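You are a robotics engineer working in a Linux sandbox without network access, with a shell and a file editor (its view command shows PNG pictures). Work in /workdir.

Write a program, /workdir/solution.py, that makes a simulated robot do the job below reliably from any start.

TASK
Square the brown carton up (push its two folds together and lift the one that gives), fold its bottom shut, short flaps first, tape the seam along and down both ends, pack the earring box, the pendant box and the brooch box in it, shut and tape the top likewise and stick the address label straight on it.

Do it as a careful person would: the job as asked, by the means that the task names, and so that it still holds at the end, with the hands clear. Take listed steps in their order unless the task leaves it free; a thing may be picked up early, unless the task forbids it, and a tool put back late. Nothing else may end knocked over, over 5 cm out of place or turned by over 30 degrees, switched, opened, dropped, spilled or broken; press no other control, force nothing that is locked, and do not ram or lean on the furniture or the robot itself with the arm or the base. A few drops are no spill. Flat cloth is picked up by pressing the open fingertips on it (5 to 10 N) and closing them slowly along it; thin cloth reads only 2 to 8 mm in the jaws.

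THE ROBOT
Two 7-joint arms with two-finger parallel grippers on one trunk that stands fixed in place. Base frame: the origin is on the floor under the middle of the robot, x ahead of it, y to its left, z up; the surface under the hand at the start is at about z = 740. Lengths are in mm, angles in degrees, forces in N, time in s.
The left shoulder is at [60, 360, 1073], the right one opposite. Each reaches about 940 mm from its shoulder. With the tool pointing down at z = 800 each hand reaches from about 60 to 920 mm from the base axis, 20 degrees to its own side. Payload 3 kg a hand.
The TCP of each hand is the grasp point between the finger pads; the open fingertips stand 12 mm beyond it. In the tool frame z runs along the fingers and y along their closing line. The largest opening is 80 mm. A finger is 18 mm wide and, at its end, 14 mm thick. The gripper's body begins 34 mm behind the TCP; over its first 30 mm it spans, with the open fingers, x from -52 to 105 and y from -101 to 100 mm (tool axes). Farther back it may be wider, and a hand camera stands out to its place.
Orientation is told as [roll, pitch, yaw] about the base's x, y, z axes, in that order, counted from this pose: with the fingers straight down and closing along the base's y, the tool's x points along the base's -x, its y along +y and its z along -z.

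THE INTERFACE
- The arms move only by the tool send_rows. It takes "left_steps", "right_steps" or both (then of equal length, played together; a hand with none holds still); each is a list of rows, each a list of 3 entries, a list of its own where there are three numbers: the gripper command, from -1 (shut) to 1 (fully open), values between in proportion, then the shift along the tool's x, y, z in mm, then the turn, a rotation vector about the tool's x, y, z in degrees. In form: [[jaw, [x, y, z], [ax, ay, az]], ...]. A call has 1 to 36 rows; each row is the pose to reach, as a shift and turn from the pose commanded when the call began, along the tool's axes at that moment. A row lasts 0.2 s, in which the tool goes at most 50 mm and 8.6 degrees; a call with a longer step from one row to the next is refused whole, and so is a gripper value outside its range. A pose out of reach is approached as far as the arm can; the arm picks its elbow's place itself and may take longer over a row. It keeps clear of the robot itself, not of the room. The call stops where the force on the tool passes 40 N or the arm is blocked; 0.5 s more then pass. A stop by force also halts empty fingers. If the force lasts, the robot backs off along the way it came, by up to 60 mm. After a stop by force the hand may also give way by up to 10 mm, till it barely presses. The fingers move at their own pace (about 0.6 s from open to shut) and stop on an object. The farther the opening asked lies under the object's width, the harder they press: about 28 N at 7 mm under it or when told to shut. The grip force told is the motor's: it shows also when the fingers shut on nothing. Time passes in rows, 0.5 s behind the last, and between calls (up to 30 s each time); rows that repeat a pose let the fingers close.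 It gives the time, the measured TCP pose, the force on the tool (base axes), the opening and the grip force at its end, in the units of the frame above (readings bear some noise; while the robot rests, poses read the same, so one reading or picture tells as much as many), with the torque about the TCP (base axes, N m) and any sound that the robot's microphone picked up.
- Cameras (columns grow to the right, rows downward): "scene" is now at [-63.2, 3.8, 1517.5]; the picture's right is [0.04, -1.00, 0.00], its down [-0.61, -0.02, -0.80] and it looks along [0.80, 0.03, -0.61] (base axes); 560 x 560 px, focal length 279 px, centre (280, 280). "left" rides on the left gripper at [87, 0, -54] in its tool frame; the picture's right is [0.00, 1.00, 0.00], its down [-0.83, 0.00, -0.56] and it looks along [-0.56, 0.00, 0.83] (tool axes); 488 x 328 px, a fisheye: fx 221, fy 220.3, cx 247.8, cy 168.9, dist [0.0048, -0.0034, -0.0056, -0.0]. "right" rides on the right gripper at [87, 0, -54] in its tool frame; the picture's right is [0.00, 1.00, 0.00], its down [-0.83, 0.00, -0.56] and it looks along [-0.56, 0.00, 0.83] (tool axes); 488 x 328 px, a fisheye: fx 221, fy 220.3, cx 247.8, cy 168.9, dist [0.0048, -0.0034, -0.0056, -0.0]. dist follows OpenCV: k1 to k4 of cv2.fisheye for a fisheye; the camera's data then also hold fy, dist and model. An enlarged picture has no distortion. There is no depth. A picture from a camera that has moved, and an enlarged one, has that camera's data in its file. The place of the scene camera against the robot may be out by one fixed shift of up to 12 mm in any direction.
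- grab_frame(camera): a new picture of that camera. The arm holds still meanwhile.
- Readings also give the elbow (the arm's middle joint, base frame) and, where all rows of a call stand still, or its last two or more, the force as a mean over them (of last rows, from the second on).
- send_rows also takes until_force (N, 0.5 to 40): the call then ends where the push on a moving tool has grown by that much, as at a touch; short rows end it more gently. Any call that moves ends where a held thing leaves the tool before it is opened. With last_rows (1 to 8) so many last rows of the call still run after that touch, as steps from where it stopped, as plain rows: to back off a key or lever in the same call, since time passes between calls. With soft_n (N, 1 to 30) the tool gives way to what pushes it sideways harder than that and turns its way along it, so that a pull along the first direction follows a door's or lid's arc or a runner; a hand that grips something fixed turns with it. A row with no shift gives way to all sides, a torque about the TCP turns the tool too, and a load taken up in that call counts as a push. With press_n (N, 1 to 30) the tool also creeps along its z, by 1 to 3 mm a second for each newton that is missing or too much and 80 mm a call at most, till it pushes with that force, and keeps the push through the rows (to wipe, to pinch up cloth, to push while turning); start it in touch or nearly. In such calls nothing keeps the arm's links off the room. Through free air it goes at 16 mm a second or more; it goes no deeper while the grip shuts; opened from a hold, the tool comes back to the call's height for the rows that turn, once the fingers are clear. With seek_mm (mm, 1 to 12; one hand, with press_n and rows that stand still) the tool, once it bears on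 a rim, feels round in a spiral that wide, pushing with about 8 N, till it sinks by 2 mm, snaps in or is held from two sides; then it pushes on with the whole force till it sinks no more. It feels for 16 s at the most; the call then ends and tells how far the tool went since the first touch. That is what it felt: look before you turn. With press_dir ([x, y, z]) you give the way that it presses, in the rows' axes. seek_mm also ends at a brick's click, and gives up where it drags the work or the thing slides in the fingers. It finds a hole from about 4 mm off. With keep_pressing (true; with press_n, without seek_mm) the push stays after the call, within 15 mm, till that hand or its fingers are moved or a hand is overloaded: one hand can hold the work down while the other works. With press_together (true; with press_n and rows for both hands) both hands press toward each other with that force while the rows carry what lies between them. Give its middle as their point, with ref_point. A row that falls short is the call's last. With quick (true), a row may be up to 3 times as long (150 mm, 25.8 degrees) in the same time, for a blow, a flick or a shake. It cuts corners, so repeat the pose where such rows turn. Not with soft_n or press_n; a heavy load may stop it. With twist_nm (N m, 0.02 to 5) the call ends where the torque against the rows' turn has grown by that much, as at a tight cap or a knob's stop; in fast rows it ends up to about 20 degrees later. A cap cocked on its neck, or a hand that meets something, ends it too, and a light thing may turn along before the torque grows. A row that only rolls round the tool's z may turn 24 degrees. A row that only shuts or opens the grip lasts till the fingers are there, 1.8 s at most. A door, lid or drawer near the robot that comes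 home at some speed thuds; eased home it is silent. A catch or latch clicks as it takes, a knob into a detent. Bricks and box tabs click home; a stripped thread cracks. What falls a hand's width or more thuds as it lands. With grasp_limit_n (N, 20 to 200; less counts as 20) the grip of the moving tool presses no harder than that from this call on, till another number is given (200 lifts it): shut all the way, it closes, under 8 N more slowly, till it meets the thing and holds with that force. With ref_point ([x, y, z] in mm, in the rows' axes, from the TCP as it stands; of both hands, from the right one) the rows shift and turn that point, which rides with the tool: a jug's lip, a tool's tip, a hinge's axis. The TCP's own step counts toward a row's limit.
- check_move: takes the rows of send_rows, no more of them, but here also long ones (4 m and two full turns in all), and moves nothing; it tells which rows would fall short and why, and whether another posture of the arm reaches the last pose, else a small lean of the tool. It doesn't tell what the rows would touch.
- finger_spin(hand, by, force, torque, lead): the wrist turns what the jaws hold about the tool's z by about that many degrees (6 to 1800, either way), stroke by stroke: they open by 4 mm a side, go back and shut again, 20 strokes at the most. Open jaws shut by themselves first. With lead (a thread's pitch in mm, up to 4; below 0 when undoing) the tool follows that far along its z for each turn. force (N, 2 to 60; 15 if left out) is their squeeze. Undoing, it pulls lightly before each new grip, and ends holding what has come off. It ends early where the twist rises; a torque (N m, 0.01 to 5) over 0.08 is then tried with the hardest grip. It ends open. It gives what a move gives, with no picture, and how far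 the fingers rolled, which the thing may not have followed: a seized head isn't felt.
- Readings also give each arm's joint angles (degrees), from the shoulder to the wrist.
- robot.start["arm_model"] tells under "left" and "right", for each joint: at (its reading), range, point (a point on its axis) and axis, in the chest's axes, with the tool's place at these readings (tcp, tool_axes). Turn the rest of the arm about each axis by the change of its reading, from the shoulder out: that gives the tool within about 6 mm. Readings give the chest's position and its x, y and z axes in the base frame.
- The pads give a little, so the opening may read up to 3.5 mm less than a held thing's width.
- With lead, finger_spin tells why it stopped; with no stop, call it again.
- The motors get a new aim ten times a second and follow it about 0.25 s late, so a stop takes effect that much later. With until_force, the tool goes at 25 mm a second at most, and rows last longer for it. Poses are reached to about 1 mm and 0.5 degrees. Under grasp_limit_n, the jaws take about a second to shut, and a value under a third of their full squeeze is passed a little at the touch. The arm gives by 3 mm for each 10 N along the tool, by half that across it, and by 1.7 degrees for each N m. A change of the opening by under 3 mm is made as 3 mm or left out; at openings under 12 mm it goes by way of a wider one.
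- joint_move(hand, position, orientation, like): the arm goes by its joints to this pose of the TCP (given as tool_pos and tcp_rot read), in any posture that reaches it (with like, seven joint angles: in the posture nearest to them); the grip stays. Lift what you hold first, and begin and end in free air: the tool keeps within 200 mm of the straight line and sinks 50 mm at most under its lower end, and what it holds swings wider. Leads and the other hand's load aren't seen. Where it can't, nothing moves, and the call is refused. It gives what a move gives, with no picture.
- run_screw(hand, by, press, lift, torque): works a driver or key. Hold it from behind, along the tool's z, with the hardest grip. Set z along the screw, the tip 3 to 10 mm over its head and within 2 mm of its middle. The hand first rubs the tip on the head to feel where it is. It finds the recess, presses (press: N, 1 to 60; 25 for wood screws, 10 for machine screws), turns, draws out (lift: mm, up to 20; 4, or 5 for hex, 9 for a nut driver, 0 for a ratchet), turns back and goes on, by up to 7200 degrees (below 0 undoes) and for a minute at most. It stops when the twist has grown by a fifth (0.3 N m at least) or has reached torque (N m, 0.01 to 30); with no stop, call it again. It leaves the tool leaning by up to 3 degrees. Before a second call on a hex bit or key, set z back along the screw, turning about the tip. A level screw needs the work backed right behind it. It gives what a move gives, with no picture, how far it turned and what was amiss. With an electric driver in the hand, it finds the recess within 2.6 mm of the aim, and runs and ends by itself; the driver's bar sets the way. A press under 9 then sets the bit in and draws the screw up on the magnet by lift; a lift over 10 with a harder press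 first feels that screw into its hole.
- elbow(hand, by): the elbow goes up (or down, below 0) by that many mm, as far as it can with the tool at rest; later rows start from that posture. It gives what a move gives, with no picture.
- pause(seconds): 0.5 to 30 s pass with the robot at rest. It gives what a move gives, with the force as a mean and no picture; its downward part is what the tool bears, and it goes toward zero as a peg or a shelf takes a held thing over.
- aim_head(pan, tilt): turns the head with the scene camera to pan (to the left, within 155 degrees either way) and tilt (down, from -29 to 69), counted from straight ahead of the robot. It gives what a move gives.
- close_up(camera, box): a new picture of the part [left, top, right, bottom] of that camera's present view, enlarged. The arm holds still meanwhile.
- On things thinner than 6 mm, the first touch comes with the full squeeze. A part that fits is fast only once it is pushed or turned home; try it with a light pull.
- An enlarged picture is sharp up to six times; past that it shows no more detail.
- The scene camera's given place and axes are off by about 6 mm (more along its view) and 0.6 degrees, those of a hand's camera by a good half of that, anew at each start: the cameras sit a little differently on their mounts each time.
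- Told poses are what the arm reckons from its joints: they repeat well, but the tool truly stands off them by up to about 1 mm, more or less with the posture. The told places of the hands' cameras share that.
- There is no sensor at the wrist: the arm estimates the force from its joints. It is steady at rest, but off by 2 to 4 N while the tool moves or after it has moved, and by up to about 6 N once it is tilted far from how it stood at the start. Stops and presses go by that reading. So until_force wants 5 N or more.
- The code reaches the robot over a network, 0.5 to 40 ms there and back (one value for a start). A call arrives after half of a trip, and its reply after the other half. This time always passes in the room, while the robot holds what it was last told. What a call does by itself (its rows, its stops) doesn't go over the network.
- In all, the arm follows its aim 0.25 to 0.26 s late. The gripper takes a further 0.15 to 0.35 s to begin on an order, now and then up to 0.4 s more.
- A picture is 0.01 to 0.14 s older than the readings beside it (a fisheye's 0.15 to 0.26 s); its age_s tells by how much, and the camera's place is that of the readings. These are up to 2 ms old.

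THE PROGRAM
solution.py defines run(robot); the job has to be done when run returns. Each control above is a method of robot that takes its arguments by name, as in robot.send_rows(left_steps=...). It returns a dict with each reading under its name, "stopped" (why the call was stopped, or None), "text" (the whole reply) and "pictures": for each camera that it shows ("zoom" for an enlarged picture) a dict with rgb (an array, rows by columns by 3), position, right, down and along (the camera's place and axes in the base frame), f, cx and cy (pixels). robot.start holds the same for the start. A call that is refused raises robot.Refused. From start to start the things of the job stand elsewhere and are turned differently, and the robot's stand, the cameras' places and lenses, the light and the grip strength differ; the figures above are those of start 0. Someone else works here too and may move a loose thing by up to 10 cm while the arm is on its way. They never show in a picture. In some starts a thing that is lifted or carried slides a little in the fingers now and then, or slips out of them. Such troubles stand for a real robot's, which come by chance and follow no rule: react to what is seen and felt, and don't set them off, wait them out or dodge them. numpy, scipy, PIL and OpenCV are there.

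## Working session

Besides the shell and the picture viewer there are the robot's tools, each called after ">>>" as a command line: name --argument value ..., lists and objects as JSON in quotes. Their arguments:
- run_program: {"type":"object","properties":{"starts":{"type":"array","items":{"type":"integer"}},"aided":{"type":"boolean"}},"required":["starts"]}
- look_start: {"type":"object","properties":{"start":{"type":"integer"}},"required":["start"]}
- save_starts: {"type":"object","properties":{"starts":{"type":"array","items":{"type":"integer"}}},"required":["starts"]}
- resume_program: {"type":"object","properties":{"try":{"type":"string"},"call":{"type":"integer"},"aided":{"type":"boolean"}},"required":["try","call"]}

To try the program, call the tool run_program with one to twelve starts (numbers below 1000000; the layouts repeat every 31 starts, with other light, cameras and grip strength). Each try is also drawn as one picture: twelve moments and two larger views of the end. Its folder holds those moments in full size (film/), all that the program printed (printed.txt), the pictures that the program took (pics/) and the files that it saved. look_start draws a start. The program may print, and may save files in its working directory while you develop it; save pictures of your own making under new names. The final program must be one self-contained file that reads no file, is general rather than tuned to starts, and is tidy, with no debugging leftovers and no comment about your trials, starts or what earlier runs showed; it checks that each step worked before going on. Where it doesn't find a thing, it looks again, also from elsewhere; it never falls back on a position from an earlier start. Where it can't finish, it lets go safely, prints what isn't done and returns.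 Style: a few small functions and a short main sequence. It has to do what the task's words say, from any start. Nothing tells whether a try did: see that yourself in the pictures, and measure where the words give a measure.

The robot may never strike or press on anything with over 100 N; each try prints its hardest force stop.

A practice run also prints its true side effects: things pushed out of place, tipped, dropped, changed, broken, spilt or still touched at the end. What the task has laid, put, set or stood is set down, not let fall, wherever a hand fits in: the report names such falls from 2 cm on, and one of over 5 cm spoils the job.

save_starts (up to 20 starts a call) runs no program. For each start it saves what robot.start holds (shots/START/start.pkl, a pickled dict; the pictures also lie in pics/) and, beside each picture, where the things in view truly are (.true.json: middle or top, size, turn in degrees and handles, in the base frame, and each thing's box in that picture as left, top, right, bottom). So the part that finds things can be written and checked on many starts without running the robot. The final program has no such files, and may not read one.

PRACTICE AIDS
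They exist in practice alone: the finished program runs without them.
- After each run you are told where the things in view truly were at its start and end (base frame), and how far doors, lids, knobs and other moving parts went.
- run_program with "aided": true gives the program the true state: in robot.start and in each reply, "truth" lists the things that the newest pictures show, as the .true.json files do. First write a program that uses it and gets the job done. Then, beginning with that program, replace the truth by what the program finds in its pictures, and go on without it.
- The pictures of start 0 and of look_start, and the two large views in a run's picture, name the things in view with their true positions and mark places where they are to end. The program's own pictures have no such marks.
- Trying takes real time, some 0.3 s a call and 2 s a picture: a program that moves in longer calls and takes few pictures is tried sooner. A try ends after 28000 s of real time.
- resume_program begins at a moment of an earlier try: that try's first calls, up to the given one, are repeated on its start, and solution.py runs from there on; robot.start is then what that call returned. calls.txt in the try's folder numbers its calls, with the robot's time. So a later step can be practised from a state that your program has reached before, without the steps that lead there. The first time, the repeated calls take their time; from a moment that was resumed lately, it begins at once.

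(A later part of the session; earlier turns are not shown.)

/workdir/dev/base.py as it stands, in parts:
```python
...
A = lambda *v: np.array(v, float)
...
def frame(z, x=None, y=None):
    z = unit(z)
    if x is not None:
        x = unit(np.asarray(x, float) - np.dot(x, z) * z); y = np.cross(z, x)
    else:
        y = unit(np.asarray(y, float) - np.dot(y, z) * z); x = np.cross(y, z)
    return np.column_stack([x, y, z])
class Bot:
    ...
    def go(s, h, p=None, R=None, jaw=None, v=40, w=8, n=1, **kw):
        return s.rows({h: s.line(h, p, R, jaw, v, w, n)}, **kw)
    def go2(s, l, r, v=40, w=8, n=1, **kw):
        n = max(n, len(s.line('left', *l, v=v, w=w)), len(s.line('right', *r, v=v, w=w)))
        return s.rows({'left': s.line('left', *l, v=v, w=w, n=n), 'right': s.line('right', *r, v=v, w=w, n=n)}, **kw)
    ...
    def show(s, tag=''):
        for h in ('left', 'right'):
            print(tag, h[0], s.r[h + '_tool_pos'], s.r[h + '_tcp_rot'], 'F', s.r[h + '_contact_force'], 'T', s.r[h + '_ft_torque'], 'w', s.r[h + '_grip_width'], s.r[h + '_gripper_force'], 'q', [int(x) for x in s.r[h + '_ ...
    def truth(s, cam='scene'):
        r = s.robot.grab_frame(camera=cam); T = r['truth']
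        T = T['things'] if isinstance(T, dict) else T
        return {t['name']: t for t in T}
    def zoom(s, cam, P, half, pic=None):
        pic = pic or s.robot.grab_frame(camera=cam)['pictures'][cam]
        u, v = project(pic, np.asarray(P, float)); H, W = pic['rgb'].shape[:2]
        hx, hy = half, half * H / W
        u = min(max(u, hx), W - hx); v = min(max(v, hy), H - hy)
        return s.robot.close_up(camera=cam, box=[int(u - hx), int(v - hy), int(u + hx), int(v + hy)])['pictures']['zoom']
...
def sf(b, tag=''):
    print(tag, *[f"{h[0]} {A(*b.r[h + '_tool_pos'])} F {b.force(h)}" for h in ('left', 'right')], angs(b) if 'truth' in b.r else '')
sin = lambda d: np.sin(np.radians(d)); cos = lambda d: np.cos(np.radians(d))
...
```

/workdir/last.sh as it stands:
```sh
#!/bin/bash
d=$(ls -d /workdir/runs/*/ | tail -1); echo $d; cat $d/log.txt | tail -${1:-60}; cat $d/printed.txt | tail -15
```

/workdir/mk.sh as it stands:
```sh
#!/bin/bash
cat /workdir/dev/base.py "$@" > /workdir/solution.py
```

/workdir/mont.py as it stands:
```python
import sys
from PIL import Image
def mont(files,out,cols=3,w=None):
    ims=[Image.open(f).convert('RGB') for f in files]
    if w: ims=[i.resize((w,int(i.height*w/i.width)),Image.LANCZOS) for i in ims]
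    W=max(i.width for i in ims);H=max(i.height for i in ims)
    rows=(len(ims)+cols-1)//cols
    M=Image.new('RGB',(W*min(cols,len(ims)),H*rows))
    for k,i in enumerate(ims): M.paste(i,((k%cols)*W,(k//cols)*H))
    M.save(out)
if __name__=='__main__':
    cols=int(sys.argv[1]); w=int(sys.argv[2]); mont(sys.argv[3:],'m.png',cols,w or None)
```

>>> resume_program --try "runs/015_start21" --call 74 --aided true

```text
start 21: the program ran to its end; ended at 148 s after 27 calls; force stops 5, the hardest at 53 N; side effects: none; picture: runs/018_start21/film.png
truly, at the start (base frame, mm): brown carton middle [643.0, -160.0, 742.0], turned -92.0 degrees; earring box middle [590.0, 136.0, 755.0], turned 4.0 degrees; brown carton inside top [598.0, -158.0, 818.0], turned -92.0 degrees; pendant box middle [768.0, 72.0, 754.0], turned -57.0 degrees; brooch box middle [768.0, 191.0, 756.0], turned -169.0 degrees; address label middle [873.0, 54.0, 815.0], turned -94.0 degrees; brown carton back bottom flap middle [548.0, -306.0, 751.0], turned to 0.0 degrees (shut 90.0, open 0.0); brown carton back wall middle [637.0, -310.0, 751.0], turned to 178.0 degrees (shut 90.0, open 0.0); brown carton front bottom flap middle [554.0, -156.0, 742.0], turned to 0.0 degrees (shut 90.0, open 0.0); brown carton left bottom flap middle [559.0, -121.0, 748.0], turned to 0.0 degrees (shut 90.0, open 0.0); brown carton left wall middle [644.0, -125.0, 748.0], turned to 2.0 degrees (shut 90.0, open 0.0); brown carton back top flap middle [725.0, -313.0, 751.0], turned to 0.0 degrees (shut 90.0, open 0.0); brown carton front top flap middle [731.0, -164.0, 742.0], turned to 0.0 degrees (shut 90.0, open 0.0); brown carton left top flap middle [729.0, -128.0, 748.0], turned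 to 0.0 degrees (shut 90.0, open 0.0); label feeder middle [899.0, 52.0, 777.0], turned -94.0 degrees
truly, at the end (base frame, mm): brown carton middle [565.0, -160.0, 866.0], turned -92.0 degrees; earring box middle [590.0, 136.0, 755.0], turned 4.0 degrees; pendant box middle [768.0, 72.0, 754.0], turned -57.0 degrees; brooch box middle [768.0, 191.0, 756.0], turned -169.0 degrees; address label middle [873.0, 54.0, 815.0], turned -94.0 degrees; brown carton left wall middle [646.0, -51.0, 866.0], turned to 89.5 degrees (shut 90.0, open 0.0); brown carton right wall middle [639.0, -274.0, 866.0], turned to 89.5 degrees (shut 90.0, open 0.0); brown carton left bottom flap middle [646.0, -51.0, 951.0], turned to 0.1 degrees (shut 90.0, open 0.0); brown carton right bottom flap middle [639.0, -274.0, 951.0], turned to -0.0 degrees (shut 90.0, open 0.0); brown carton left top flap middle [646.0, -51.0, 782.0], turned to 0.0 degrees (shut 90.0, open 0.0); brown carton right top flap middle [639.0, -274.0, 782.0], turned to -0.0 degrees (shut 90.0, open 0.0); brown carton back wall middle [719.0, -165.0, 866.0], turned to 90.5 degrees (shut 90.0, open 0.0); brown carton back bottom flap middle [719.0, -165.0, 955.0], turned to 0.0 degrees (shut 90.0, open 0.0); brown carton back top flap middle [719.0, -165.0, 778.0], turned to 0.0 degrees (shut 90.0, open 0.0); brown carton front bottom flap middle [566.0, -160.0, 955.0], turned to 0.2 degrees (shut 90.0, open 0.0); brown carton front top flap middle [566.0, -160.0, 778.0], turned to 0.4 degrees (shut 90.0, open 0.0)
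truly, parts that move: brown carton back bottom flap turns from 90 (shut) to 0 (open) degrees: 0 at the start, 0 to 0 on the way, 0 at the end; brown carton back wall turns from 90 (shut) to 0 (open) degrees: 178 at the start, 45 to 178 on the way, 90.5 at the end; brown carton front bottom flap turns from 90 (shut) to 0 (open) degrees: 0 at the start, 0 to 0.2 on the way, 0.2 at the end; brown carton left bottom flap turns from 90 (shut) to 0 (open) degrees: 0 at the start, 0 to 0.1 on the way, 0.1 at the end; brown carton left wall turns from 90 (shut) to 0 (open) degrees: 2 at the start, 2 to 135 on the way, 89.5 at the end; brown carton back top flap turns from 90 (shut) to 0 (open) degrees: 0 at the start, 0 to 0 on the way, 0 at the end; brown carton front top flap turns from 90 (shut) to 0 (open) degrees: 0 at the start, 0 to 0.4 on the way, 0.4 at the end; brown carton left top flap turns from 90 (shut) to 0 (open) degrees: 0 at the start, 0 to 0 on the way, 0 at the end
```

```bash
cd /workdir; ./last.sh 80 | cut -c1-2500; d=$(ls -d runs/*/ | tail -1); python mont.py 3 400 $d/pics/*zoom.png
```

```text
/workdir/runs/018_start21/
 l [646.1, -45.2, 851.8] [-90.2, -0.1, -2.0] F [0.8, 0.1, -1.3] T [-0.36, -0.61, -0.01] w 16.0 0.0 q [-12, 62, 40, 94, 77, 55, -58]
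 r [633.5, -397.2, 846.4] [90.0, 0.2, -1.9] F [0.2, -0.9, 2.4] T [-0.06, -0.2, -0.24] w 16.0 0.0 q [-28, 52, 4, 95, 67, 99, -58]
61 l [644.7 -84.3 852. ] F [ 1.5  4.8 -0.7] r [ 634.8 -357.2  845.8] F [ 0.1 -2.7  0.6] Lw=61 Rw=61 [([642, -163, 742], -92.0, 0)]
68 l [645.2 -73.8 856.6] F [ 0.7  3.3 -0.7] r [ 635.1 -341.5  853.4] F [ 0.5 -3.6  1.5] Lw=68 Rw=68 [([642, -164, 742], -92.0, 0)]
75 l [645.5 -62.1 860. ] F [-0.6  4.2 -1.3] r [ 635.7 -324.   859.5] F [-0.9 -3.6  2.4] Lw=75 Rw=75 [([642, -164, 742], -92.0, 0)]
82 l [645.9 -51.  861.7] F [ 0.   3.6 -0.5] r [ 636.  -307.3  863.1] F [ 0.2 -2.9  1.4] Lw=83 Rw=83 [([642, -165, 742], -92.0, 0)]
90 l [646.5 -36.7 862. ] F [ 0.   4.1 -1.1] r [ 637.2 -288.2  865.2] F [ 0.3 -6.6  0.9] Lw=90 Rw=90 [([642, -163, 742], -92.0, 0)]
sq l [648.2 -36.6 861.8] F [ 0.  13.6  1.1] r [ 637.7 -287.8  864.9] F [  0.1 -15.7   0.6] Lw=90 Rw=90 [([643, -163, 742], -92.0, 0)]
 l [648.2, -36.6, 861.8] [-90.1, -0.1, -1.7] F [0.0, 13.6, 1.1] T [-0.61, -0.75, 0.13] w 16.0 0.2 q [-13, 61, 41, 95, 77, 56, -58]
 r [637.7, -287.8, 864.9] [89.7, 0.2, -2.2] F [0.1, -15.7, 0.6] T [0.09, -0.26, -0.06] w 16.0 0.7 q [-23, 45, 10, 105, 74, 90, -59]
up l [648.9 -37.  945.8] F [ 2.3 14.  -2.6] r [ 638.1 -288.1  949.3] F [  0.2 -13.6   0.6] Lw=90 Rw=90 [([643, -163, 826], -92.0, 0)]
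rolled l [692.1 -38.4 902.4] F [ 1.7 14.3 -1.9] r [ 684.9 -289.6  902.9] F [ -0.2 -13.7   0.8] Lw=90 Rw=90 [([567, -160, 902], -92.0, 90)]
 l [692.1, -38.4, 902.4] [6.6, 89.6, 94.9] F [1.7, 14.3, -1.9] T [-0.48, -0.59, -0.1] w 16.0 0.1 q [-9, 58, 37, 87, 77, 59, 39]
 r [684.9, -289.6, 902.9] [-51.8, 89.7, -144.0] F [-0.2, -13.7, 0.8] T [0.27, -0.29, 0.16] w 16.0 0.0 q [-18, 46, 6, 97, 77, 93, 37]
down l [692.4 -38.3 867.3] F [ 1.4 15.2 -0.9] r [ 684.7 -289.2  868.2] F [  1.1 -13.5   2.7] Lw=90 Rw=90 [([567, -160, 867], -92.0, 90)]
{'brown carton': {'name': 'brown carton', 'centre': [567.0, -160.0, 867.0], 'size': [220.0, 101.0, 4.0], 'yaw': -92.0, 'tilt': 90, 'foot_top_z': [816.0, 918.0]}, 'earring box': {'name': 'earring box', 'centre': [590.0, 136.0, 755.0], 'size': [52.0, 52.0, 30.0], 'yaw': 4.0, 'tilt': 0, 'foot_top_z': [740.0, 770.0]}, 'pendant box': {'name': 'pendant box', 'centre': [768.0, 72.0, 754.0], 'size': [52.0, 85.0, 28.0], 'yaw': -57.0, 'tilt': 0, 'foot_top_z': [740.0, 768.0]}, 'brooch box': {'name': 'brooch box', 'centre': [768.0, 191.0, 756.0], 'size': [56.0, 45.0, 32.0], 'yaw': -169.0, 'tilt': 0, 'foot_top_z': [740.0, 772.0]}, 'address label': {'name': 'address label', 'centre': [873.0, 54.0, 815.0], 'size': [76.0, 114.0, 0.0], 'yaw': -94.0, 'tilt': 0, 'foot_top_z': [814.0, 816.0]}, 'brown carton left wall': {'name': 'brown carton left wall', 'centre': [648.0, -51.0, 868.0], 'moves': 'turns', 'axis': [0.0, -0.01, 1.0], 'pivot': [723.0, -55.0, 868.0], 'now': 90.3, 'shut_open': [90.0, 0.0]}, 'brown carton right wall': {'name': 'brown carton right wall', 'centre': [640.0, -274.0, 867.0], 'moves': 'turns', 'axis': [0.0, -0.01, 1.0], 'pivot': [565.0, -270.0, 866.0], 'now': 90.3, 'shut_open': [90.0, 0.0]}, 'brown carton left top flap': {'name': 'brown carton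 left top flap', 'centre': [649.0, -50.0, 783.0], 'handles': [[649.0, -50.0, 753.0]], 'moves': 'turns', 'axis': [-1.0, 0.03, 0.0], 'pivot': [649.0, -50.0, 821.0], 'now': 0.0, 'shut_open': [90.0, 0.0]}, 'brown carton right bottom flap': {'name': 'brown carton right bottom flap', 'centre': [639.0, -275.0, 952.0], 'handles': [[615.0, -274.0, 981.0]], 'moves': 'turns', 'axis': [-1.0, 0.03, 0.0], 'pivot': [639.0, -274.0, 913.0], 'now': -0.0, 'shut_open': [90.0, 0.0]}, 'brown carton left bottom flap': {'name': 'brown carton left bottom flap', 'centre': [648.0, -51.0, 953.0], 'handles': [[672.0, -52.0, 983.0]], 'moves': 'turns', 'axis': [1.0, -0.03, 0.0], 'pivot': [648.0, -51.0, 915.0], 'now': 0.1, 'shut_open': [90.0, 0.0]}, 'brown carton right top flap': {'name': 'brown carton right top flap', 'centre': [640.0, -274.0, 782.0], 'handles': [[640.0, -274.0, 752.0]], 'moves': 'turns', 'axis': [1.0, -0.03, 0.0], 'pivot': [640.0, -274.0, 820.0], 'now': -0.0, 'shut_open': [90.0, 0.0]}, 'brown carton back wall': {'name': 'brown carton back wall', 'centre': [721.0, -165.0, 868.0], 'moves': 'turns', 'axis': [0.0, -0.01, 1.0], 'pivot': [714.0, -275.0, 867.0], 'now': 89.7, 'shut_open': [90.0, 0.0]}, 'brown carton back bottom flap': {'n
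5 l [690.2 -37.8 867.8] F [ 0.9  6.5 -2.6] r [ 683.8 -289.5  868.2] F [ 0.7 -6.3  1.6] Lw=90 Rw=90 [([566, -160, 867], -92.0, 90)]
10 l [689.8 -36.1 868.5] F [ 0.7  0.1 -1.7] r [ 684.1 -291.2  868.3] F [0.6 0.  1.2] Lw=89 Rw=89 [([565, -160, 866], -92.0, 90)]
15 l [690.3 -31.5 868.6] F [ 1.2 -0.8 -0.4] r [ 683.2 -296.6  868.2] F [1.4 0.7 1.5] Lw=89 Rw=89 [([565, -160, 866], -92.0, 90)]
20 l [690.  -25.9 868.4] F [ 1.3 -0.5 -1.5] r [ 683.8 -302.2  868.3] F [1.8 1.  1.5] Lw=89 Rw=89 [([565, -160, 866], -92.0, 90)]
30 l [690.9 -15.9 868.3] F [ 0.9  0.1 -1.1] r [ 683.  -311.8  867.7] F [0.2 0.4 1.4] Lw=89 Rw=89 [([565, -160, 866], -92.0, 90)]
50 l [691.3   3.6 868.2] F [ 1.1 -0.3 -0.5] r [ 682.2 -331.7  868.1] F [-0.4  0.2  1.7] Lw=89 Rw=89 [([565, -160, 866], -92.0, 90)]
{'brown carton': {'name': 'brown carton', 'centre': [565.0, -160.0, 866.0], 'size': [220.0, 101.0, 4.0], 'yaw': -92.0, 'tilt': 90, 'foot_top_z': [816.0, 917.0]}, 'earring box': {'name': 'earring box', 'centre': [590.0, 136.0, 755.0], 'size': [52.0, 52.0, 30.0], 'yaw': 4.0, 'tilt': 0, 'foot_top_z': [740.0, 770.0]}, 'pendant box': {'name': 'pendant box', 'centre': [768.0, 72.0, 754.0], 'size': [52.0, 85.0, 28.0], 'yaw': -57.0, 'tilt': 0, 'foot_top_z': [740.0, 768.0]}, 'brooch box': {'name': 'brooch box', 'centre': [768.0, 191.0, 756.0], 'size': [56.0, 45.0, 32.0], 'yaw': -169.0, 'tilt': 0, 'foot_top_z': [740.0, 772.0]}, 'address label': {'name': 'address label', 'centre': [873.0, 54.0, 815.0], 'size': [76.0, 114.0, 0.0], 'yaw': -94.0, 'tilt': 0, 'foot_top_z': [814.0, 816.0]}, 'brown carton left wall': {'name': 'brown carton left wall', 'centre': [646.0, -51.0, 866.0], 'moves': 'turns', 'axis': [0.0, 0.0, 1.0], 'pivot': [721.0, -55.0, 866.0], 'now': 89.5, 'shut_open': [90.0, 0.0]}, 'brown carton right wall': {'name':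 'brown carton right wall', 'centre': [639.0, -274.0, 866.0], 'moves': 'turns', 'axis': [0.0, 0.0, 1.0], 'pivot': [564.0, -270.0, 866.0], 'now': 89.5, 'shut_open': [90.0, 0.0]}, 'brown carton left bottom flap': {'name': 'brown carton left bottom flap', 'centre': [646.0, -51.0, 951.0], 'handles': [[670.0, -52.0, 981.0]], 'moves': 'turns', 'axis': [1.0, -0.04, 0.0], 'pivot': [646.0, -51.0, 913.0], 'now': 0.1, 'shut_open': [90.0, 0.0]}, 'brown carton right bottom flap': {'name': 'brown carton right bottom flap', 'centre': [639.0, -274.0, 951.0], 'handles': [[615.0, -273.0, 981.0]], 'moves': 'turns', 'axis': [-1.0, 0.04, 0.0], 'pivot': [639.0, -274.0, 913.0], 'now': -0.0, 'shut_open': [90.0, 0.0]}, 'brown carton left top flap': {'name': 'brown carton left top flap', 'centre': [646.0, -51.0, 782.0], 'handles': [[646.0, -51.0, 752.0]], 'moves': 'turns', 'axis': [-1.0, 0.04, 0.0], 'pivot': [646.0, -51.0, 820.0], 'now': 0.0, 'shut_open': [90.0, 0.0]}, 'brown carton right top flap': {'name': 'brown carton right top flap', 'centre': [639.0, -274.0, 782.0], 'handles': [[639.0, -274.0, 752.0]], 'moves': 'turns', 'axis': [1.0, -0.04, 0.0], 'pivot': [639.0, -274.0, 820.0], 'now': -0.0, 'shut_open': [90.0, 0.0]}, 'brown carton back wall': {'name': 'brown carton back wall', 'centre': [719.0, -165.0, 866.0], 'moves': 'turns', 'axis': [0.0, 0.0, 1.0], 'pivot': [714.0, -275.0, 866.0], 'now': 90.5, 'shut_open': [90.0, 0.0]}, 'brown carton back bottom flap': {'name': 
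```

View /workdir/m.png

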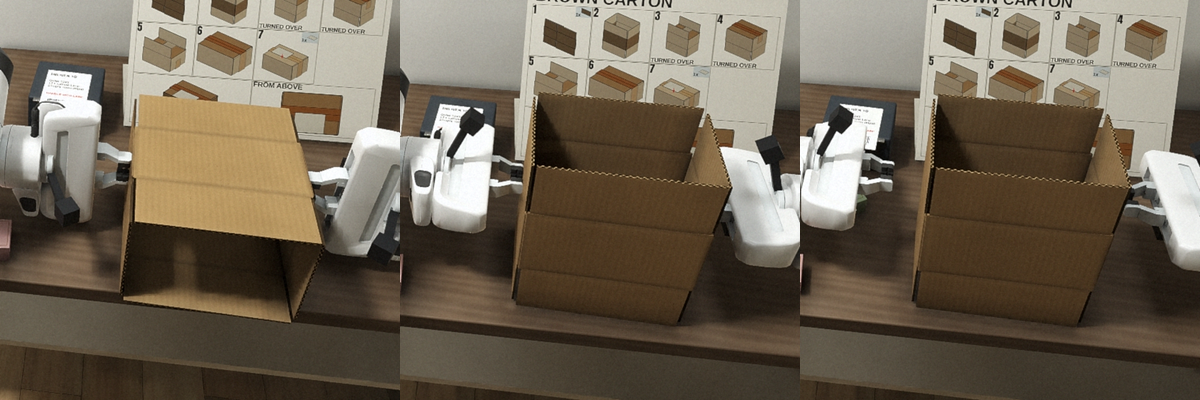

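```bash
cd /workdir
tail -1 runs/018_start21/calls.txt
cat > dev/flaps.py <<'E'
def fold_pose(hinge,D,cam,beta,r,tilt=45,w=64,finger=1):
    z=D*sin(tilt)-Z*cos(tilt); U=D*cos(tilt)+Z*sin(tilt); n=Z*sin(beta)-D*cos(beta)
    M=hinge+r*(D*sin(beta)+Z*cos(beta))+n*(3.5+6.75*abs(U@n))
    return M-finger*U*(w/2+6.75)-z*12,frame(z,x=cam),w/40-1
E
cat > dev/e9.py <<'E'
def run(robot):
    b=Bot(robot)
    b.truth()
    H=917; O=A(642.5,-162.5,H); X=A(cos(-92),sin(-92),0); Y=np.cross(Z,X)
    def short(s,beta): return fold_pose(O+X*110*s-Z*3.9,-X*s,-Y,beta,38)
    l,r=short(-1,-25),short(1,-25)
    b.go2((l[0]-X*40+Z*30,)+l[1:],(r[0]+X*40+Z*30,)+r[1:]); b.go2(l,r); b.show()
    for be in (0,20,40,60,80,95,110,125,100,80,60,45):
        b.go2(short(-1,be),short(1,be),v=6); sf(b,be)
        if be==125: b.zoom('scene',O,70)
    l,r=short(-1,45),short(1,45)
    def near(beta): return fold_pose(O-Y*75+X*60,Y,X,beta,45,w=72)
    RP=frame(-Y*sin(25)-Z*cos(25),x=-Y)
    def press(h): return O+Z*h-RP@A(-9,0,12)+Y*3,RP,1
    b.go2((l[0]-X*40+Z*90,),(r[0]+X*60+Z*60,)); sf(b,'free')
    b.go2(press(120),(near(-20)[0]+X*120-Y*60+Z*60,)+near(-20)[1:]); b.go2(press(50),(near(-20)[0]-Y*40,)); b.go2(press(-2),near(-20),v=8); sf(b,'press'); b.show()
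    b.zoom('scene',O,70)
    for be in (0,15,30,45,55): b.go('right',*near(be),v=6); sf(b,be)
    b.zoom('scene',O,70)
    b.go('left',*press(20),v=10); sf(b); b.go('left',*press(110)); sf(b)
    for be in (70,80,90): b.go('right',*near(be),v=6); sf(b,be)
    def far(beta,t): return fold_pose(O+Y*75-X*60,-Y,-X,beta,32,tilt=t,w=80,finger=-1)
    p,R,j=far(-25,35)
    b.go('left',p+Z*80,R,j); b.go('left',p,v=20); b.show()
    for be,t in ((0,35),(20,35),(40,30),(60,20),(75,10),(85,3),(90,0)): b.go('left',*far(be,t),v=6,w=4); sf(b,be)
    b.go('left',b.cmd['left'][0]-Z*3,n=2); sf(b,'hold')
    b.go('right',b.cmd['right'][0]-Y*40+Z*40,v=15); b.go('right',b.cmd['right'][0]+X*150+Z*60); sf(b,'off')
    b.zoom('scene',O,70)
E
./mk.sh dev/flaps.py dev/e9.py
```

```text
101 148.1 s grab_frame
```

>>> resume_program --try "runs/018_start21" --call 101 --aided true

```text
start 21: the program ran to its end; ended at 201 s after 49 calls; force stops 0; side effects: carton front bottom is still touched; carton back bottom is still touched; picture: runs/019_start21/film.png
truly, at the start (base frame, mm): brown carton middle [643.0, -160.0, 742.0], turned -92.0 degrees; earring box middle [590.0, 136.0, 755.0], turned 4.0 degrees; brown carton inside top [598.0, -158.0, 818.0], turned -92.0 degrees; pendant box middle [768.0, 72.0, 754.0], turned -57.0 degrees; brooch box middle [768.0, 191.0, 756.0], turned -169.0 degrees; address label middle [873.0, 54.0, 815.0], turned -94.0 degrees; brown carton back bottom flap middle [548.0, -306.0, 751.0], turned to 0.0 degrees (shut 90.0, open 0.0); brown carton back wall middle [637.0, -310.0, 751.0], turned to 178.0 degrees (shut 90.0, open 0.0); brown carton front bottom flap middle [554.0, -156.0, 742.0], turned to 0.0 degrees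 (shut 90.0, open 0.0); brown carton left bottom flap middle [559.0, -121.0, 748.0], turned to 0.0 degrees (shut 90.0, open 0.0); brown carton left wall middle [644.0, -125.0, 748.0], turned to 2.0 degrees (shut 90.0, open 0.0); brown carton back top flap middle [725.0, -313.0, 751.0], turned to 0.0 degrees (shut 90.0, open 0.0); brown carton front top flap middle [731.0, -164.0, 742.0], turned to 0.0 degrees (shut 90.0, open 0.0); brown carton left top flap middle [729.0, -128.0, 748.0], turned to 0.0 degrees (shut 90.0, open 0.0); label feeder middle [899.0, 52.0, 777.0], turned -94.0 degrees
truly, at the end (base frame, mm): brown carton middle [667.0, -110.0, 851.0], turned -72.0 degrees; earring box middle [590.0, 136.0, 755.0], turned 4.0 degrees; brown carton inside top [709.0, -97.0, 928.0], turned -72.0 degrees; pendant box middle [768.0, 74.0, 754.0], turned -59.0 degrees; brooch box middle [768.0, 191.0, 756.0], turned -169.0 degrees; address label middle [876.0, 54.0, 827.0], turned -94.0 degrees; brown carton front bottom flap middle [609.0, -129.0, 910.0], turned to -37.5 degrees (shut 90.0, open 0.0); brown carton left bottom flap middle [675.0, -30.0, 946.0], turned to 58.5 degrees (shut 90.0, open 0.0); brown carton right bottom flap middle [726.0, -179.0, 947.0], turned to 60.3 degrees (shut 90.0, open 0.0); brown carton left wall middle [698.0, 12.0, 889.0], turned to 86.4 degrees (shut 90.0, open 0.0); brown carton back bottom flap middle [755.0, -92.0, 1005.0], turned to -1.4 degrees (shut 90.0, open 0.0); brown carton back wall middle [796.0, -79.0, 927.0], turned to 93.6 degrees (shut 90.0, open 0.0); brown carton right wall middle [765.0, -201.0, 889.0], turned to 86.4 degrees (shut 90.0, open 0.0); brown carton front top flap middle [709.0, -97.0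, 774.0], turned to -0.4 degrees (shut 90.0, open 0.0); brown carton left top flap middle [738.0, 25.0, 815.0], turned to -0.1 degrees (shut 90.0, open 0.0); brown carton back top flap middle [838.0, -66.0, 849.0], turned to 1.4 degrees (shut 90.0, open 0.0)
truly, parts that move: brown carton back bottom flap turns from 90 (shut) to 0 (open) degrees: 0 at the start, -1.4 to 0 on the way, -1.4 at the end; brown carton back wall turns from 90 (shut) to 0 (open) degrees: 178 at the start, 89.7 to 178 on the way, 93.6 at the end; brown carton front bottom flap turns from 90 (shut) to 0 (open) degrees: 0 at the start, -69.3 to 0.2 on the way, -37.5 at the end; brown carton left bottom flap turns from 90 (shut) to 0 (open) degrees: 0 at the start, 0 to 115.7 on the way, 58.5 at the end; brown carton left wall turns from 90 (shut) to 0 (open) degrees: 2 at the start, 2 to 90.3 on the way, 86.4 at the end; brown carton back top flap turns from 90 (shut) to 0 (open) degrees: 0 at the start, 0 to 1.4 on the way, 1.4 at the end; brown carton front top flap turns from 90 (shut) to 0 (open) degrees: 0 at the start, -9.3 to 1.3 on the way, -0.4 at the end; brown carton left top flap turns from 90 (shut) to 0 (open) degrees: 0 at the start, -0.1 to 0 on the way, -0.1 at the end
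```

```bash
cd /workdir; ./last.sh 80 | cut -c1-260; d=$(ls -d runs/*/ | tail -1); python mont.py 3 400 $d/pics/*zoom.png
```

```text
/workdir/runs/019_start21/
 l [648.1, 8.8, 924.5] [-45.0, 0.0, -2.4] F [1.3, 2.1, 0.9] T [-0.42, -0.2, -0.24] w 64.4 0.0 q [-2, 33, 31, 106, 45, 36, -16]
 r [636.6, -333.2, 924.3] [45.1, 0.1, -2.3] F [1.4, 0.5, 0.8] T [-0.13, -0.09, 0.03] w 63.6 0.0 q [-12, 21, 4, 116, 51, 61, -39]
0 l [648.2  -7.9 932.3] F [ 0.5  2.4 -0.2] r [ 637.2 -317.1  932.1] F [ 1.1 -2.2  0.5] Lw=89 Rw=89 [([566, -160, 867], -92.0, 90)]
20 l [648.2 -20.7 931.5] F [ 1.2  6.9 -0.8] r [ 637.5 -304.9  932.3] F [ 0.3 -7.1 -0.3] Lb=16 Lw=89 Rb=15 Rw=89 [([566, -159, 867], -92.0, 90)]
40 l [647.7 -33.8 926. ] F [ 0.8  8.1 -1.2] r [ 638.4 -291.   926.3] F [-0.7 -7.7  0. ] Lb=37 Lw=89 Rb=34 Rw=89 [([567, -158, 868], -92.0, 90)]
60 l [648.  -42.7 919.1] F [1.  9.5 2.8] r [ 638.8 -283.4  919.6] F [ 0.6 -9.   3.9] Lb=52 Lw=89 Rb=49 Rw=89 [([567, -158, 866], -92.0, 90)]
80 l [647.6 -50.1 910.6] F [-0.1  6.3  2.5] r [ 639.6 -275.5  910.3] F [ 1.3 -6.2  5.5] Lb=72 Lw=89 Rb=73 Rw=89 [([567, -159, 866], -92.0, 90)]
95 l [646.9 -53.1 902.4] F [1.4 4.8 4.6] r [ 639.2 -272.2  901.6] F [ 0.2 -4.6  7.1] Lb=86 Lw=89 Rb=89 Rw=89 [([567, -159, 866], -92.0, 90)]
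110 l [646.7 -55.4 892.5] F [-0.5  2.1  4.1] r [ 639.5 -270.5  893.2] F [ 1.3 -1.9  7.5] Lb=102 Lw=89 Rb=103 Rw=89 [([567, -159, 866], -92.0, 90)]
125 l [646.5 -53.7 883.5] F [ 0.1 -0.1  4.2] r [ 639.6 -271.4  883.4] F [-0.5 -0.2  6.4] Lb=115 Lw=89 Rb=118 Rw=89 [([567, -159, 866], -92.0, 90)]
100 l [645.5 -56.4 897.3] F [-0.9 -0.7  0. ] r [ 639.1 -268.8  897. ] F [1.4 2.6 3.2] Lb=94 Lw=89 Rb=97 Rw=89 [([566, -159, 866], -92.0, 90)]
80 l [645.7 -52.6 908.4] F [-1.1  2.9  0.9] r [ 638.7 -272.8  908.2] F [ 0.5 -0.8  1.9] Lb=77 Lw=89 Rb=78 Rw=89 [([566, -159, 866], -92.0, 90)]
60 l [645.8 -48.2 917.5] F [-0.8  0.5 -1.8] r [ 638.5 -277.6  917.3] F [-0.5  0.3  1.8] Lb=60 Lw=88 Rb=60 Rw=88 [([566, -159, 866], -92.0, 90)]
45 l [646.3 -41.6 923.5] F [ 0.7  0.3 -1.1] r [ 638.4 -284.1  922.9] F [-0.6 -0.4  1.8] Lb=58 Lw=88 Rb=60 Rw=88 [([566, -159, 866], -92.0, 90)]
free l [ 648.    -0.7 1013.2] F [ 0.   0.5 -0.7] r [ 635.6 -343.8  983.4] F [0.9 0.2 0.4] Lb=58 Lw=88 Rb=60 Rw=88 [([566, -159, 866], -92.0, 90)]
STOP ar as the arm can: row 12 (row 12: the arm is stretched; short by 10.0 mm and 3.0 degrees)
STOP  far as the arm can: row 1 (row 1: the arm is stretched; short by 17.0 mm and 3.0 degrees)
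STOP s far as the arm can: row 2 (row 2: the arm is stretched; short by 8.0 mm and 1.0 degrees)
press l [ 640.2 -122.3 1032.9] F [-0.7  1.1  0. ] r [ 477.5 -295.2  971.1] F [ 1.7 -0.1  1. ] Lb=58 Lw=88 Rb=60 Rw=88 [([566, -159, 866], -92.0, 90)]
 l [640.2, -122.3, 1032.9] [-11.4, 18.8, -3.9] F [-0.7, 1.1, 0.0] T [-0.08, -0.39, -0.04] w 80.0 0.1 q [29, 62, 17, 27, 4, 100, 37]
 r [477.5, -295.2, 971.1] [-31.5, -10.6, 74.4] F [1.7, -0.1, 1.0] T [-0.18, 0.06, -0.33] w 71.6 0.0 q [-7, -17, 24, 168, 20, -4, -74]
0 l [ 640.3 -122.  1032.7] F [-1.4  1.4  1. ] r [ 518.3 -218.7  940.4] F [ 0.2 -1.3  1.7] Lb=58 Lw=88 Rb=60 Rw=88 [([566, -159, 866], -91.0, 90)]
15 l [ 640.4 -122.2 1032.6] F [-1.   0.8  0.8] r [ 531.7 -219.1  940.8] F [ 1.2 -0.9  0.4] Lb=58 Lw=87 Rb=60 Rw=87 [([577, -160, 866], -89.0, 90)]
30 l [ 640.4 -122.2 1032.6] F [-0.6  0.5  1. ] r [ 544.2 -219.5  937.1] F [ 0.4 -0.9  0.8] Lb=58 Lw=87 Rb=60 Rw=87 [([588, -162, 866], -86.0, 90)]
45 l [ 640.4 -122.1 1032.7] F [-0.8  0.9  0.9] r [ 556.5 -219.9  929.9] F [0.4 0.3 1.7] Lb=58 Lw=87 Rb=60 Rw=87 [([598, -164, 866], -85.0, 90)]
55 l [ 640.4 -122.2 1032.6] F [-0.7  0.7  0.9] r [ 560.9 -219.4  925. ] F [-0.1 -0.1  2.8] Lb=58 Lw=87 Rb=60 Rw=87 [([602, -164, 866], -84.0, 90)]
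STOP s far as the arm can: row 1 (row 1: the arm is stretched; short by 8.0 mm and 1.0 degrees)
 l [ 640.5 -121.7 1031. ] F [-0.6  1.2  1.1] r [ 560.9 -219.5  925. ] F [-0.1 -0.2  2.7] Lb=58 Lw=87 Rb=60 Rw=87 [([602, -164, 866], -84.0, 90)]
STOP  far as the arm can: row 1 (row 1: the arm is stretched; short by 21.0 mm and 6.0 degrees)
 l [ 640.4 -122.2 1031.2] F [-0.8  1.1  0.9] r [ 560.9 -219.5  925. ] F [-0.1 -0.2  2.7] Lb=58 Lw=87 Rb=60 Rw=87 [([602, -164, 866], -84.0, 90)]
70 l [ 640.3 -122.2 1031.1] F [-1.2  1.3  0.8] r [ 567.2 -219.4  917.1] F [ 0.7 -0.4  1.6] Lb=58 Lw=87 Rb=60 Rw=87 [([607, -165, 866], -83.0, 90)]
80 l [ 640.2 -122.2 1031.3] F [-1.3  1.2  0.7] r [ 569.3 -220.2  910.7] F [ 0.3 -1.1  1.8] Lb=58 Lw=87 Rb=60 Rw=87 [([610, -165, 866], -82.0, 90)]
90 l [ 640.3 -122.2 1031.3] F [-1.2  1.3  0.6] r [ 571.5 -220.   903.5] F [ 0.1 -0.6  0.4] Lb=58 Lw=87 Rb=60 Rw=87 [([611, -166, 866], -82.0, 90)]
STOP s far as the arm can: row 1 (row 1: the arm is stretched; short by 6.0 mm and 6.0 degrees)
STOP  far as the arm can: row 1 (row 1: the arm is stretched; short by 15.0 mm and 0.0 degrees)
 l [641.6, -119.8, 1028.3] [-11.4, 18.8, -4.9] F [-1.4, 0.4, 0.7] T [-0.14, -0.55, -0.04] w 80.0 0.0 q [28, 62, 19, 27, 2, 100, 36]
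 r [571.5, -220.1, 903.6] [-45.2, 0.2, 88.1] F [0.1, -0.7, 0.3] T [-0.09, -0.16, -0.12] w 71.6 0.1 q [-105, -27, 125, 152, 2, -28, -59]
STOP s far as the arm can: row 2 (row 2: the arm is stretched; short by 5.0 mm and 5.0 degrees)
0 l [ 641.6 -118.3 1026.4] F [-1.2 -0.5  0.4] r [ 571.5 -220.   903.6] F [ 0.1 -0.6  0.4] Lb=58 Lw=87 Rb=60 Rw=87 [([611, -166, 866], -82.0, 90)]
STOP s far as the arm can: row 2 (row 2: the arm is stretched; short by 4.0 mm and 5.0 degrees)
20 l [ 641.4 -116.1 1024.6] F [-1.6  0.2  1.1] r [ 571.4 -220.1  903.6] F [ 0.  -0.3  0.4] Lb=58 Lw=87 Rb=60 Rw=87 [([611, -166, 866], -82.0, 90)]
STOP s far as the arm can: row 2 (row 2: the arm is stretched; short by 3.0 mm and 4.0 degrees)
40 l [ 640.6 -113.9 1021.5] F [-0.5  0.4 -0.7] r [ 571.4 -220.1  903.6] F [0.1 0.1 0.5] Lb=58 Lw=87 Rb=60 Rw=87 [([611, -166, 866], -82.0, 90)]
STOP s far as the arm can: row 2 (row 2: the arm is stretched; short by 3.0 mm and 4.0 degrees)
60 l [ 640.3 -112.5 1017.7] F [-0.1  0.4  0.2] r [ 571.4 -220.1  903.6] F [0.2 0.1 0.4] Lb=58 Lw=87 Rb=60 Rw=87 [([611, -166, 866], -82.0, 90)]
75 l [ 644.6 -104.   952.2] F [-2.3 -2.3  5. ] r [ 571.7 -220.4  904. ] F [ 0.8 -0.2  0.4] Fb=-64 Ft=-9 Lb=58 Lw=86 Rb=60 Rw=86 [([663, -121, 866], -82.0, 90)]
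85 l [ 641.1 -103.2  939.9] F [-2.6  0.4  2.8] r [ 571.9 -219.8  904.3] F [0.1 0.4 0.3] Fb=-69 Ft=-7 Lb=58 Lw=86 Rb=60 Rw=86 [([675, -108, 866], -75.0, 80)]
90 l [ 639.2 -103.9  933.7] F [-1.2 -1.3  1.6] r [ 571.7 -220.2  903.9] F [0.1 0.2 0.5] Fb=-55 Lb=58 Lw=86 Rb=60 Rw=86 [([681, -106, 858], -73.0, 67)]
hold l [ 640.2 -102.6  930.3] F [-1.9 -1.2  2.2] r [ 571.5 -220.3  904. ] F [-0.3 -0.4  0.7] Fb=-47 Lb=58 Lw=86 Rb=60 Rw=86 [([673, -108, 854], -73.0, 64)]
off l [ 640.6 -102.8  930.5] F [-2.  -0.4 -0.6] r [ 526.6 -368.9 1003.9] F [-0.3 -0.6  1.1] Fb=-37 Lb=58 Lw=86 Rb=60 Rw=86 [([667, -110, 851], -72.0, 60)]
```

View /workdir/m.png

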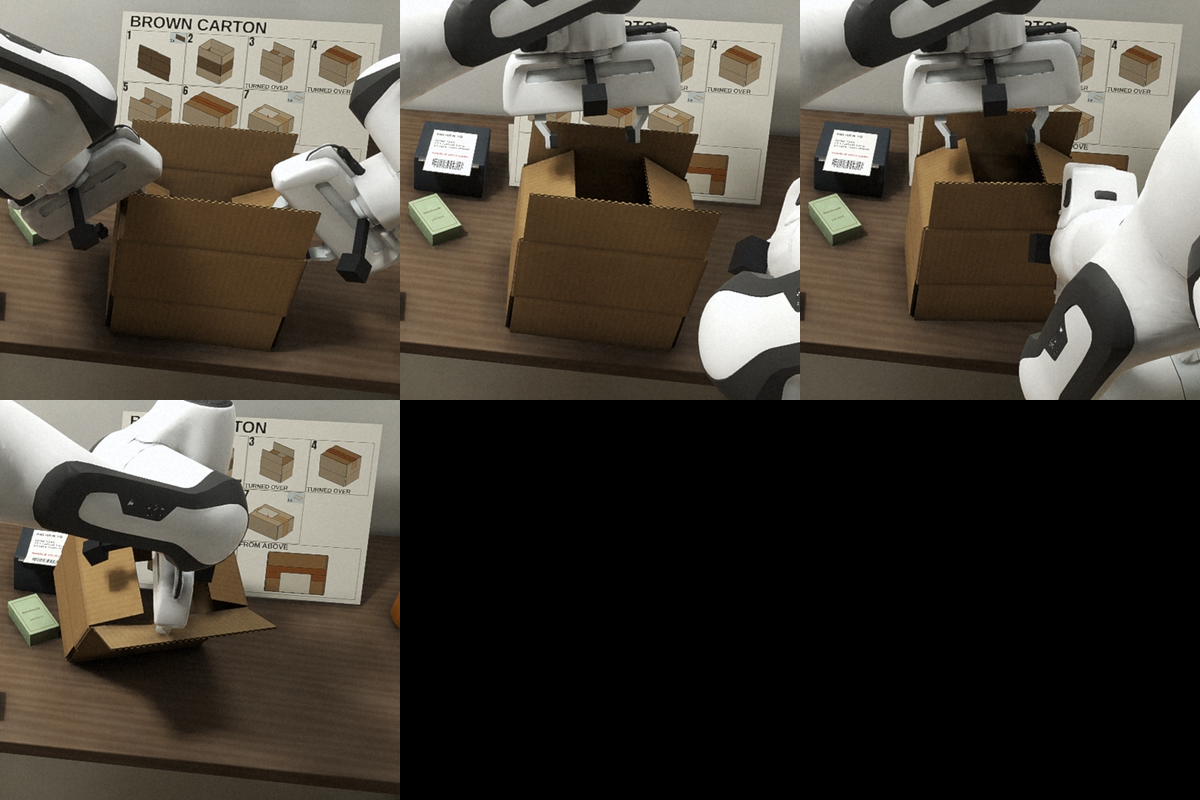

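```bash
cd /workdir
cat > dev/e9.py <<'E'
def run(robot):
    b=Bot(robot)
    b.truth()
    H=917; O=A(642.5,-162.5,H); X=A(cos(-92),sin(-92),0); Y=np.cross(Z,X)
    def short(s,beta): return fold_pose(O+X*110*s-Z*3.9,-X*s,-Y,beta,38)
    l,r=short(-1,-25),short(1,-25)
    b.go2((l[0]-X*40+Z*30,)+l[1:],(r[0]+X*40+Z*30,)+r[1:]); b.go2(l,r)
    for be in (0,20,40,60,80,95,110,125,135,100,80,60,45):
        b.go2(short(-1,be),short(1,be),v=6); sf(b,be)
    l,r=short(-1,45),short(1,45)
    def near(beta,r=45,t=48): return fold_pose(O-Y*75-X*60,Y,-X,beta,r,tilt=t,w=72,finger=-1)
    RP=frame(-Y*sin(25)-Z*cos(25),x=-Y)
    def press(h): return O+Z*h-RP@A(-9,0,12)+Y*3,RP,1
    b.go2((l[0]-X*60+Z*60,),(r[0]+X*40+Z*90,)); sf(b,'free')
    n=near(-20)
    b.go2((n[0]-X*120-Y*60+Z*40,)+n[1:],press(110)); b.go2((n[0]-Y*40,),press(50)); b.go2(n,press(-3),v=8); sf(b,'press'); b.show()
    b.zoom('scene',O,70)
    for be in (0,15,30,45,55): b.go('left',*near(be),v=6); sf(b,be)
    b.zoom('scene',O,70)
    b.go('right',*press(20),v=10); sf(b); b.go('right',*press(110)); sf(b)
    for be in (70,80,93): b.go('left',*near(be),v=6); sf(b,be)
    def far(beta): return fold_pose(O+Y*75+X*60,-Y,X,beta,55,tilt=20,w=0,finger=1)
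    p,R,j=far(-25)
    b.go('right',p+Z*80,R,j); b.go('right',p,v=20); b.show()
    for be in (0,20,40,60,75,85,92): b.go('right',*far(be),v=6,w=4); sf(b,be)
    b.zoom('scene',O,70)
    for t in (30,15,0): b.go('left',*near(93,t=t),w=5); sf(b,t)
    b.go('right',b.cmd['right'][0]+Z*40,v=15); b.go('right',b.cmd['right'][0]+X*150+Z*60); sf(b,'off')
    b.zoom('scene',O,70)
E
./mk.sh dev/flaps.py dev/e9.py
```

```text
(no output)
```

>>> resume_program --try "runs/018_start21" --call 101 --aided true

```text
start 21: the program ran to its end; ended at 204 s after 52 calls; force stops 3, the hardest at 54 N; side effects: carton front bottom is still touched; picture: runs/020_start21/film.png
truly, at the start (base frame, mm): brown carton middle [643.0, -160.0, 742.0], turned -92.0 degrees; earring box middle [590.0, 136.0, 755.0], turned 4.0 degrees; brown carton inside top [598.0, -158.0, 818.0], turned -92.0 degrees; pendant box middle [768.0, 72.0, 754.0], turned -57.0 degrees; brooch box middle [768.0, 191.0, 756.0], turned -169.0 degrees; address label middle [873.0, 54.0, 815.0], turned -94.0 degrees; brown carton back bottom flap middle [548.0, -306.0, 751.0], turned to 0.0 degrees (shut 90.0, open 0.0); brown carton back wall middle [637.0, -310.0, 751.0], turned to 178.0 degrees (shut 90.0, open 0.0); brown carton front bottom flap middle [554.0, -156.0, 742.0], turned to 0.0 degrees (shut 90.0, open 0.0); brown carton left bottom flap middle [559.0, -121.0, 748.0], turned to 0.0 degrees (shut 90.0, open 0.0); brown carton left wall middle [644.0, -125.0, 748.0], turned to 2.0 degrees (shut 90.0, open 0.0); brown carton back top flap middle [725.0, -313.0, 751.0], turned to 0.0 degrees (shut 90.0, open 0.0); brown carton front top flap middle [731.0, -164.0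, 742.0], turned to 0.0 degrees (shut 90.0, open 0.0); brown carton left top flap middle [729.0, -128.0, 748.0], turned to 0.0 degrees (shut 90.0, open 0.0); label feeder middle [899.0, 52.0, 777.0], turned -94.0 degrees
truly, at the end (base frame, mm): brown carton middle [625.0, -131.0, 866.0], turned -110.0 degrees; earring box middle [590.0, 136.0, 755.0], turned 4.0 degrees; brown carton inside top [698.0, -157.0, 911.0], turned -110.0 degrees; pendant box middle [768.0, 72.0, 754.0], turned -57.0 degrees; brooch box middle [768.0, 191.0, 756.0], turned -169.0 degrees; address label middle [873.0, 54.0, 815.0], turned -94.0 degrees; brown carton front bottom flap middle [629.0, -132.0, 955.0], turned to 5.1 degrees (shut 90.0, open 0.0); brown carton left bottom flap middle [724.0, -84.0, 930.0], turned to 63.9 degrees (shut 90.0, open 0.0); brown carton right bottom flap middle [672.0, -229.0, 929.0], turned to 65.7 degrees (shut 90.0, open 0.0); brown carton left wall middle [735.0, -51.0, 866.0], turned to 89.9 degrees (shut 90.0, open 0.0); brown carton back bottom flap middle [770.0, -182.0, 955.0], turned to 1.0 degrees (shut 90.0, open 0.0); brown carton back wall middle [770.0, -183.0, 866.0], turned to 90.1 degrees (shut 90.0, open 0.0); brown carton right wall middle [661.0, -262.0, 866.0], turned to 89.9 degrees (shut 90.0, open 0.0); brown carton front top flap middle [625.0, -131.0, 778.0], turned to -0.6 degrees (shut 90.0, open 0.0); brown carton left top flap middle [735.0, -51.0, 782.0], turned to 0.0 degrees (shut 90.0, open 0.0); brown carton back top flap middle [769.0, -182.0, 778.0], turned to 2.2 degrees (shut 90.0, open 0.0)
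truly, parts that move: brown carton back bottom flap turns from 90 (shut) to 0 (open) degrees: 0 at the start, -3.4 to 6.2 on the way, 1 at the end; brown carton back wall turns from 90 (shut) to 0 (open) degrees: 178 at the start, 90 to 178 on the way, 90.1 at the end; brown carton front bottom flap turns from 90 (shut) to 0 (open) degrees: 0 at the start, 0 to 6.4 on the way, 5.1 at the end; brown carton left bottom flap turns from 90 (shut) to 0 (open) degrees: 0 at the start, 0 to 126 on the way, 63.9 at the end; brown carton left wall turns from 90 (shut) to 0 (open) degrees: 2 at the start, 2 to 90 on the way, 89.9 at the end; brown carton back top flap turns from 90 (shut) to 0 (open) degrees: 0 at the start, 0 to 2.2 on the way, 2.2 at the end; brown carton front top flap turns from 90 (shut) to 0 (open) degrees: 0 at the start, -6.9 to 1.1 on the way, -0.6 at the end; brown carton left top flap turns from 90 (shut) to 0 (open) degrees: 0 at the start, 0 to 0 on the way, 0 at the end
```

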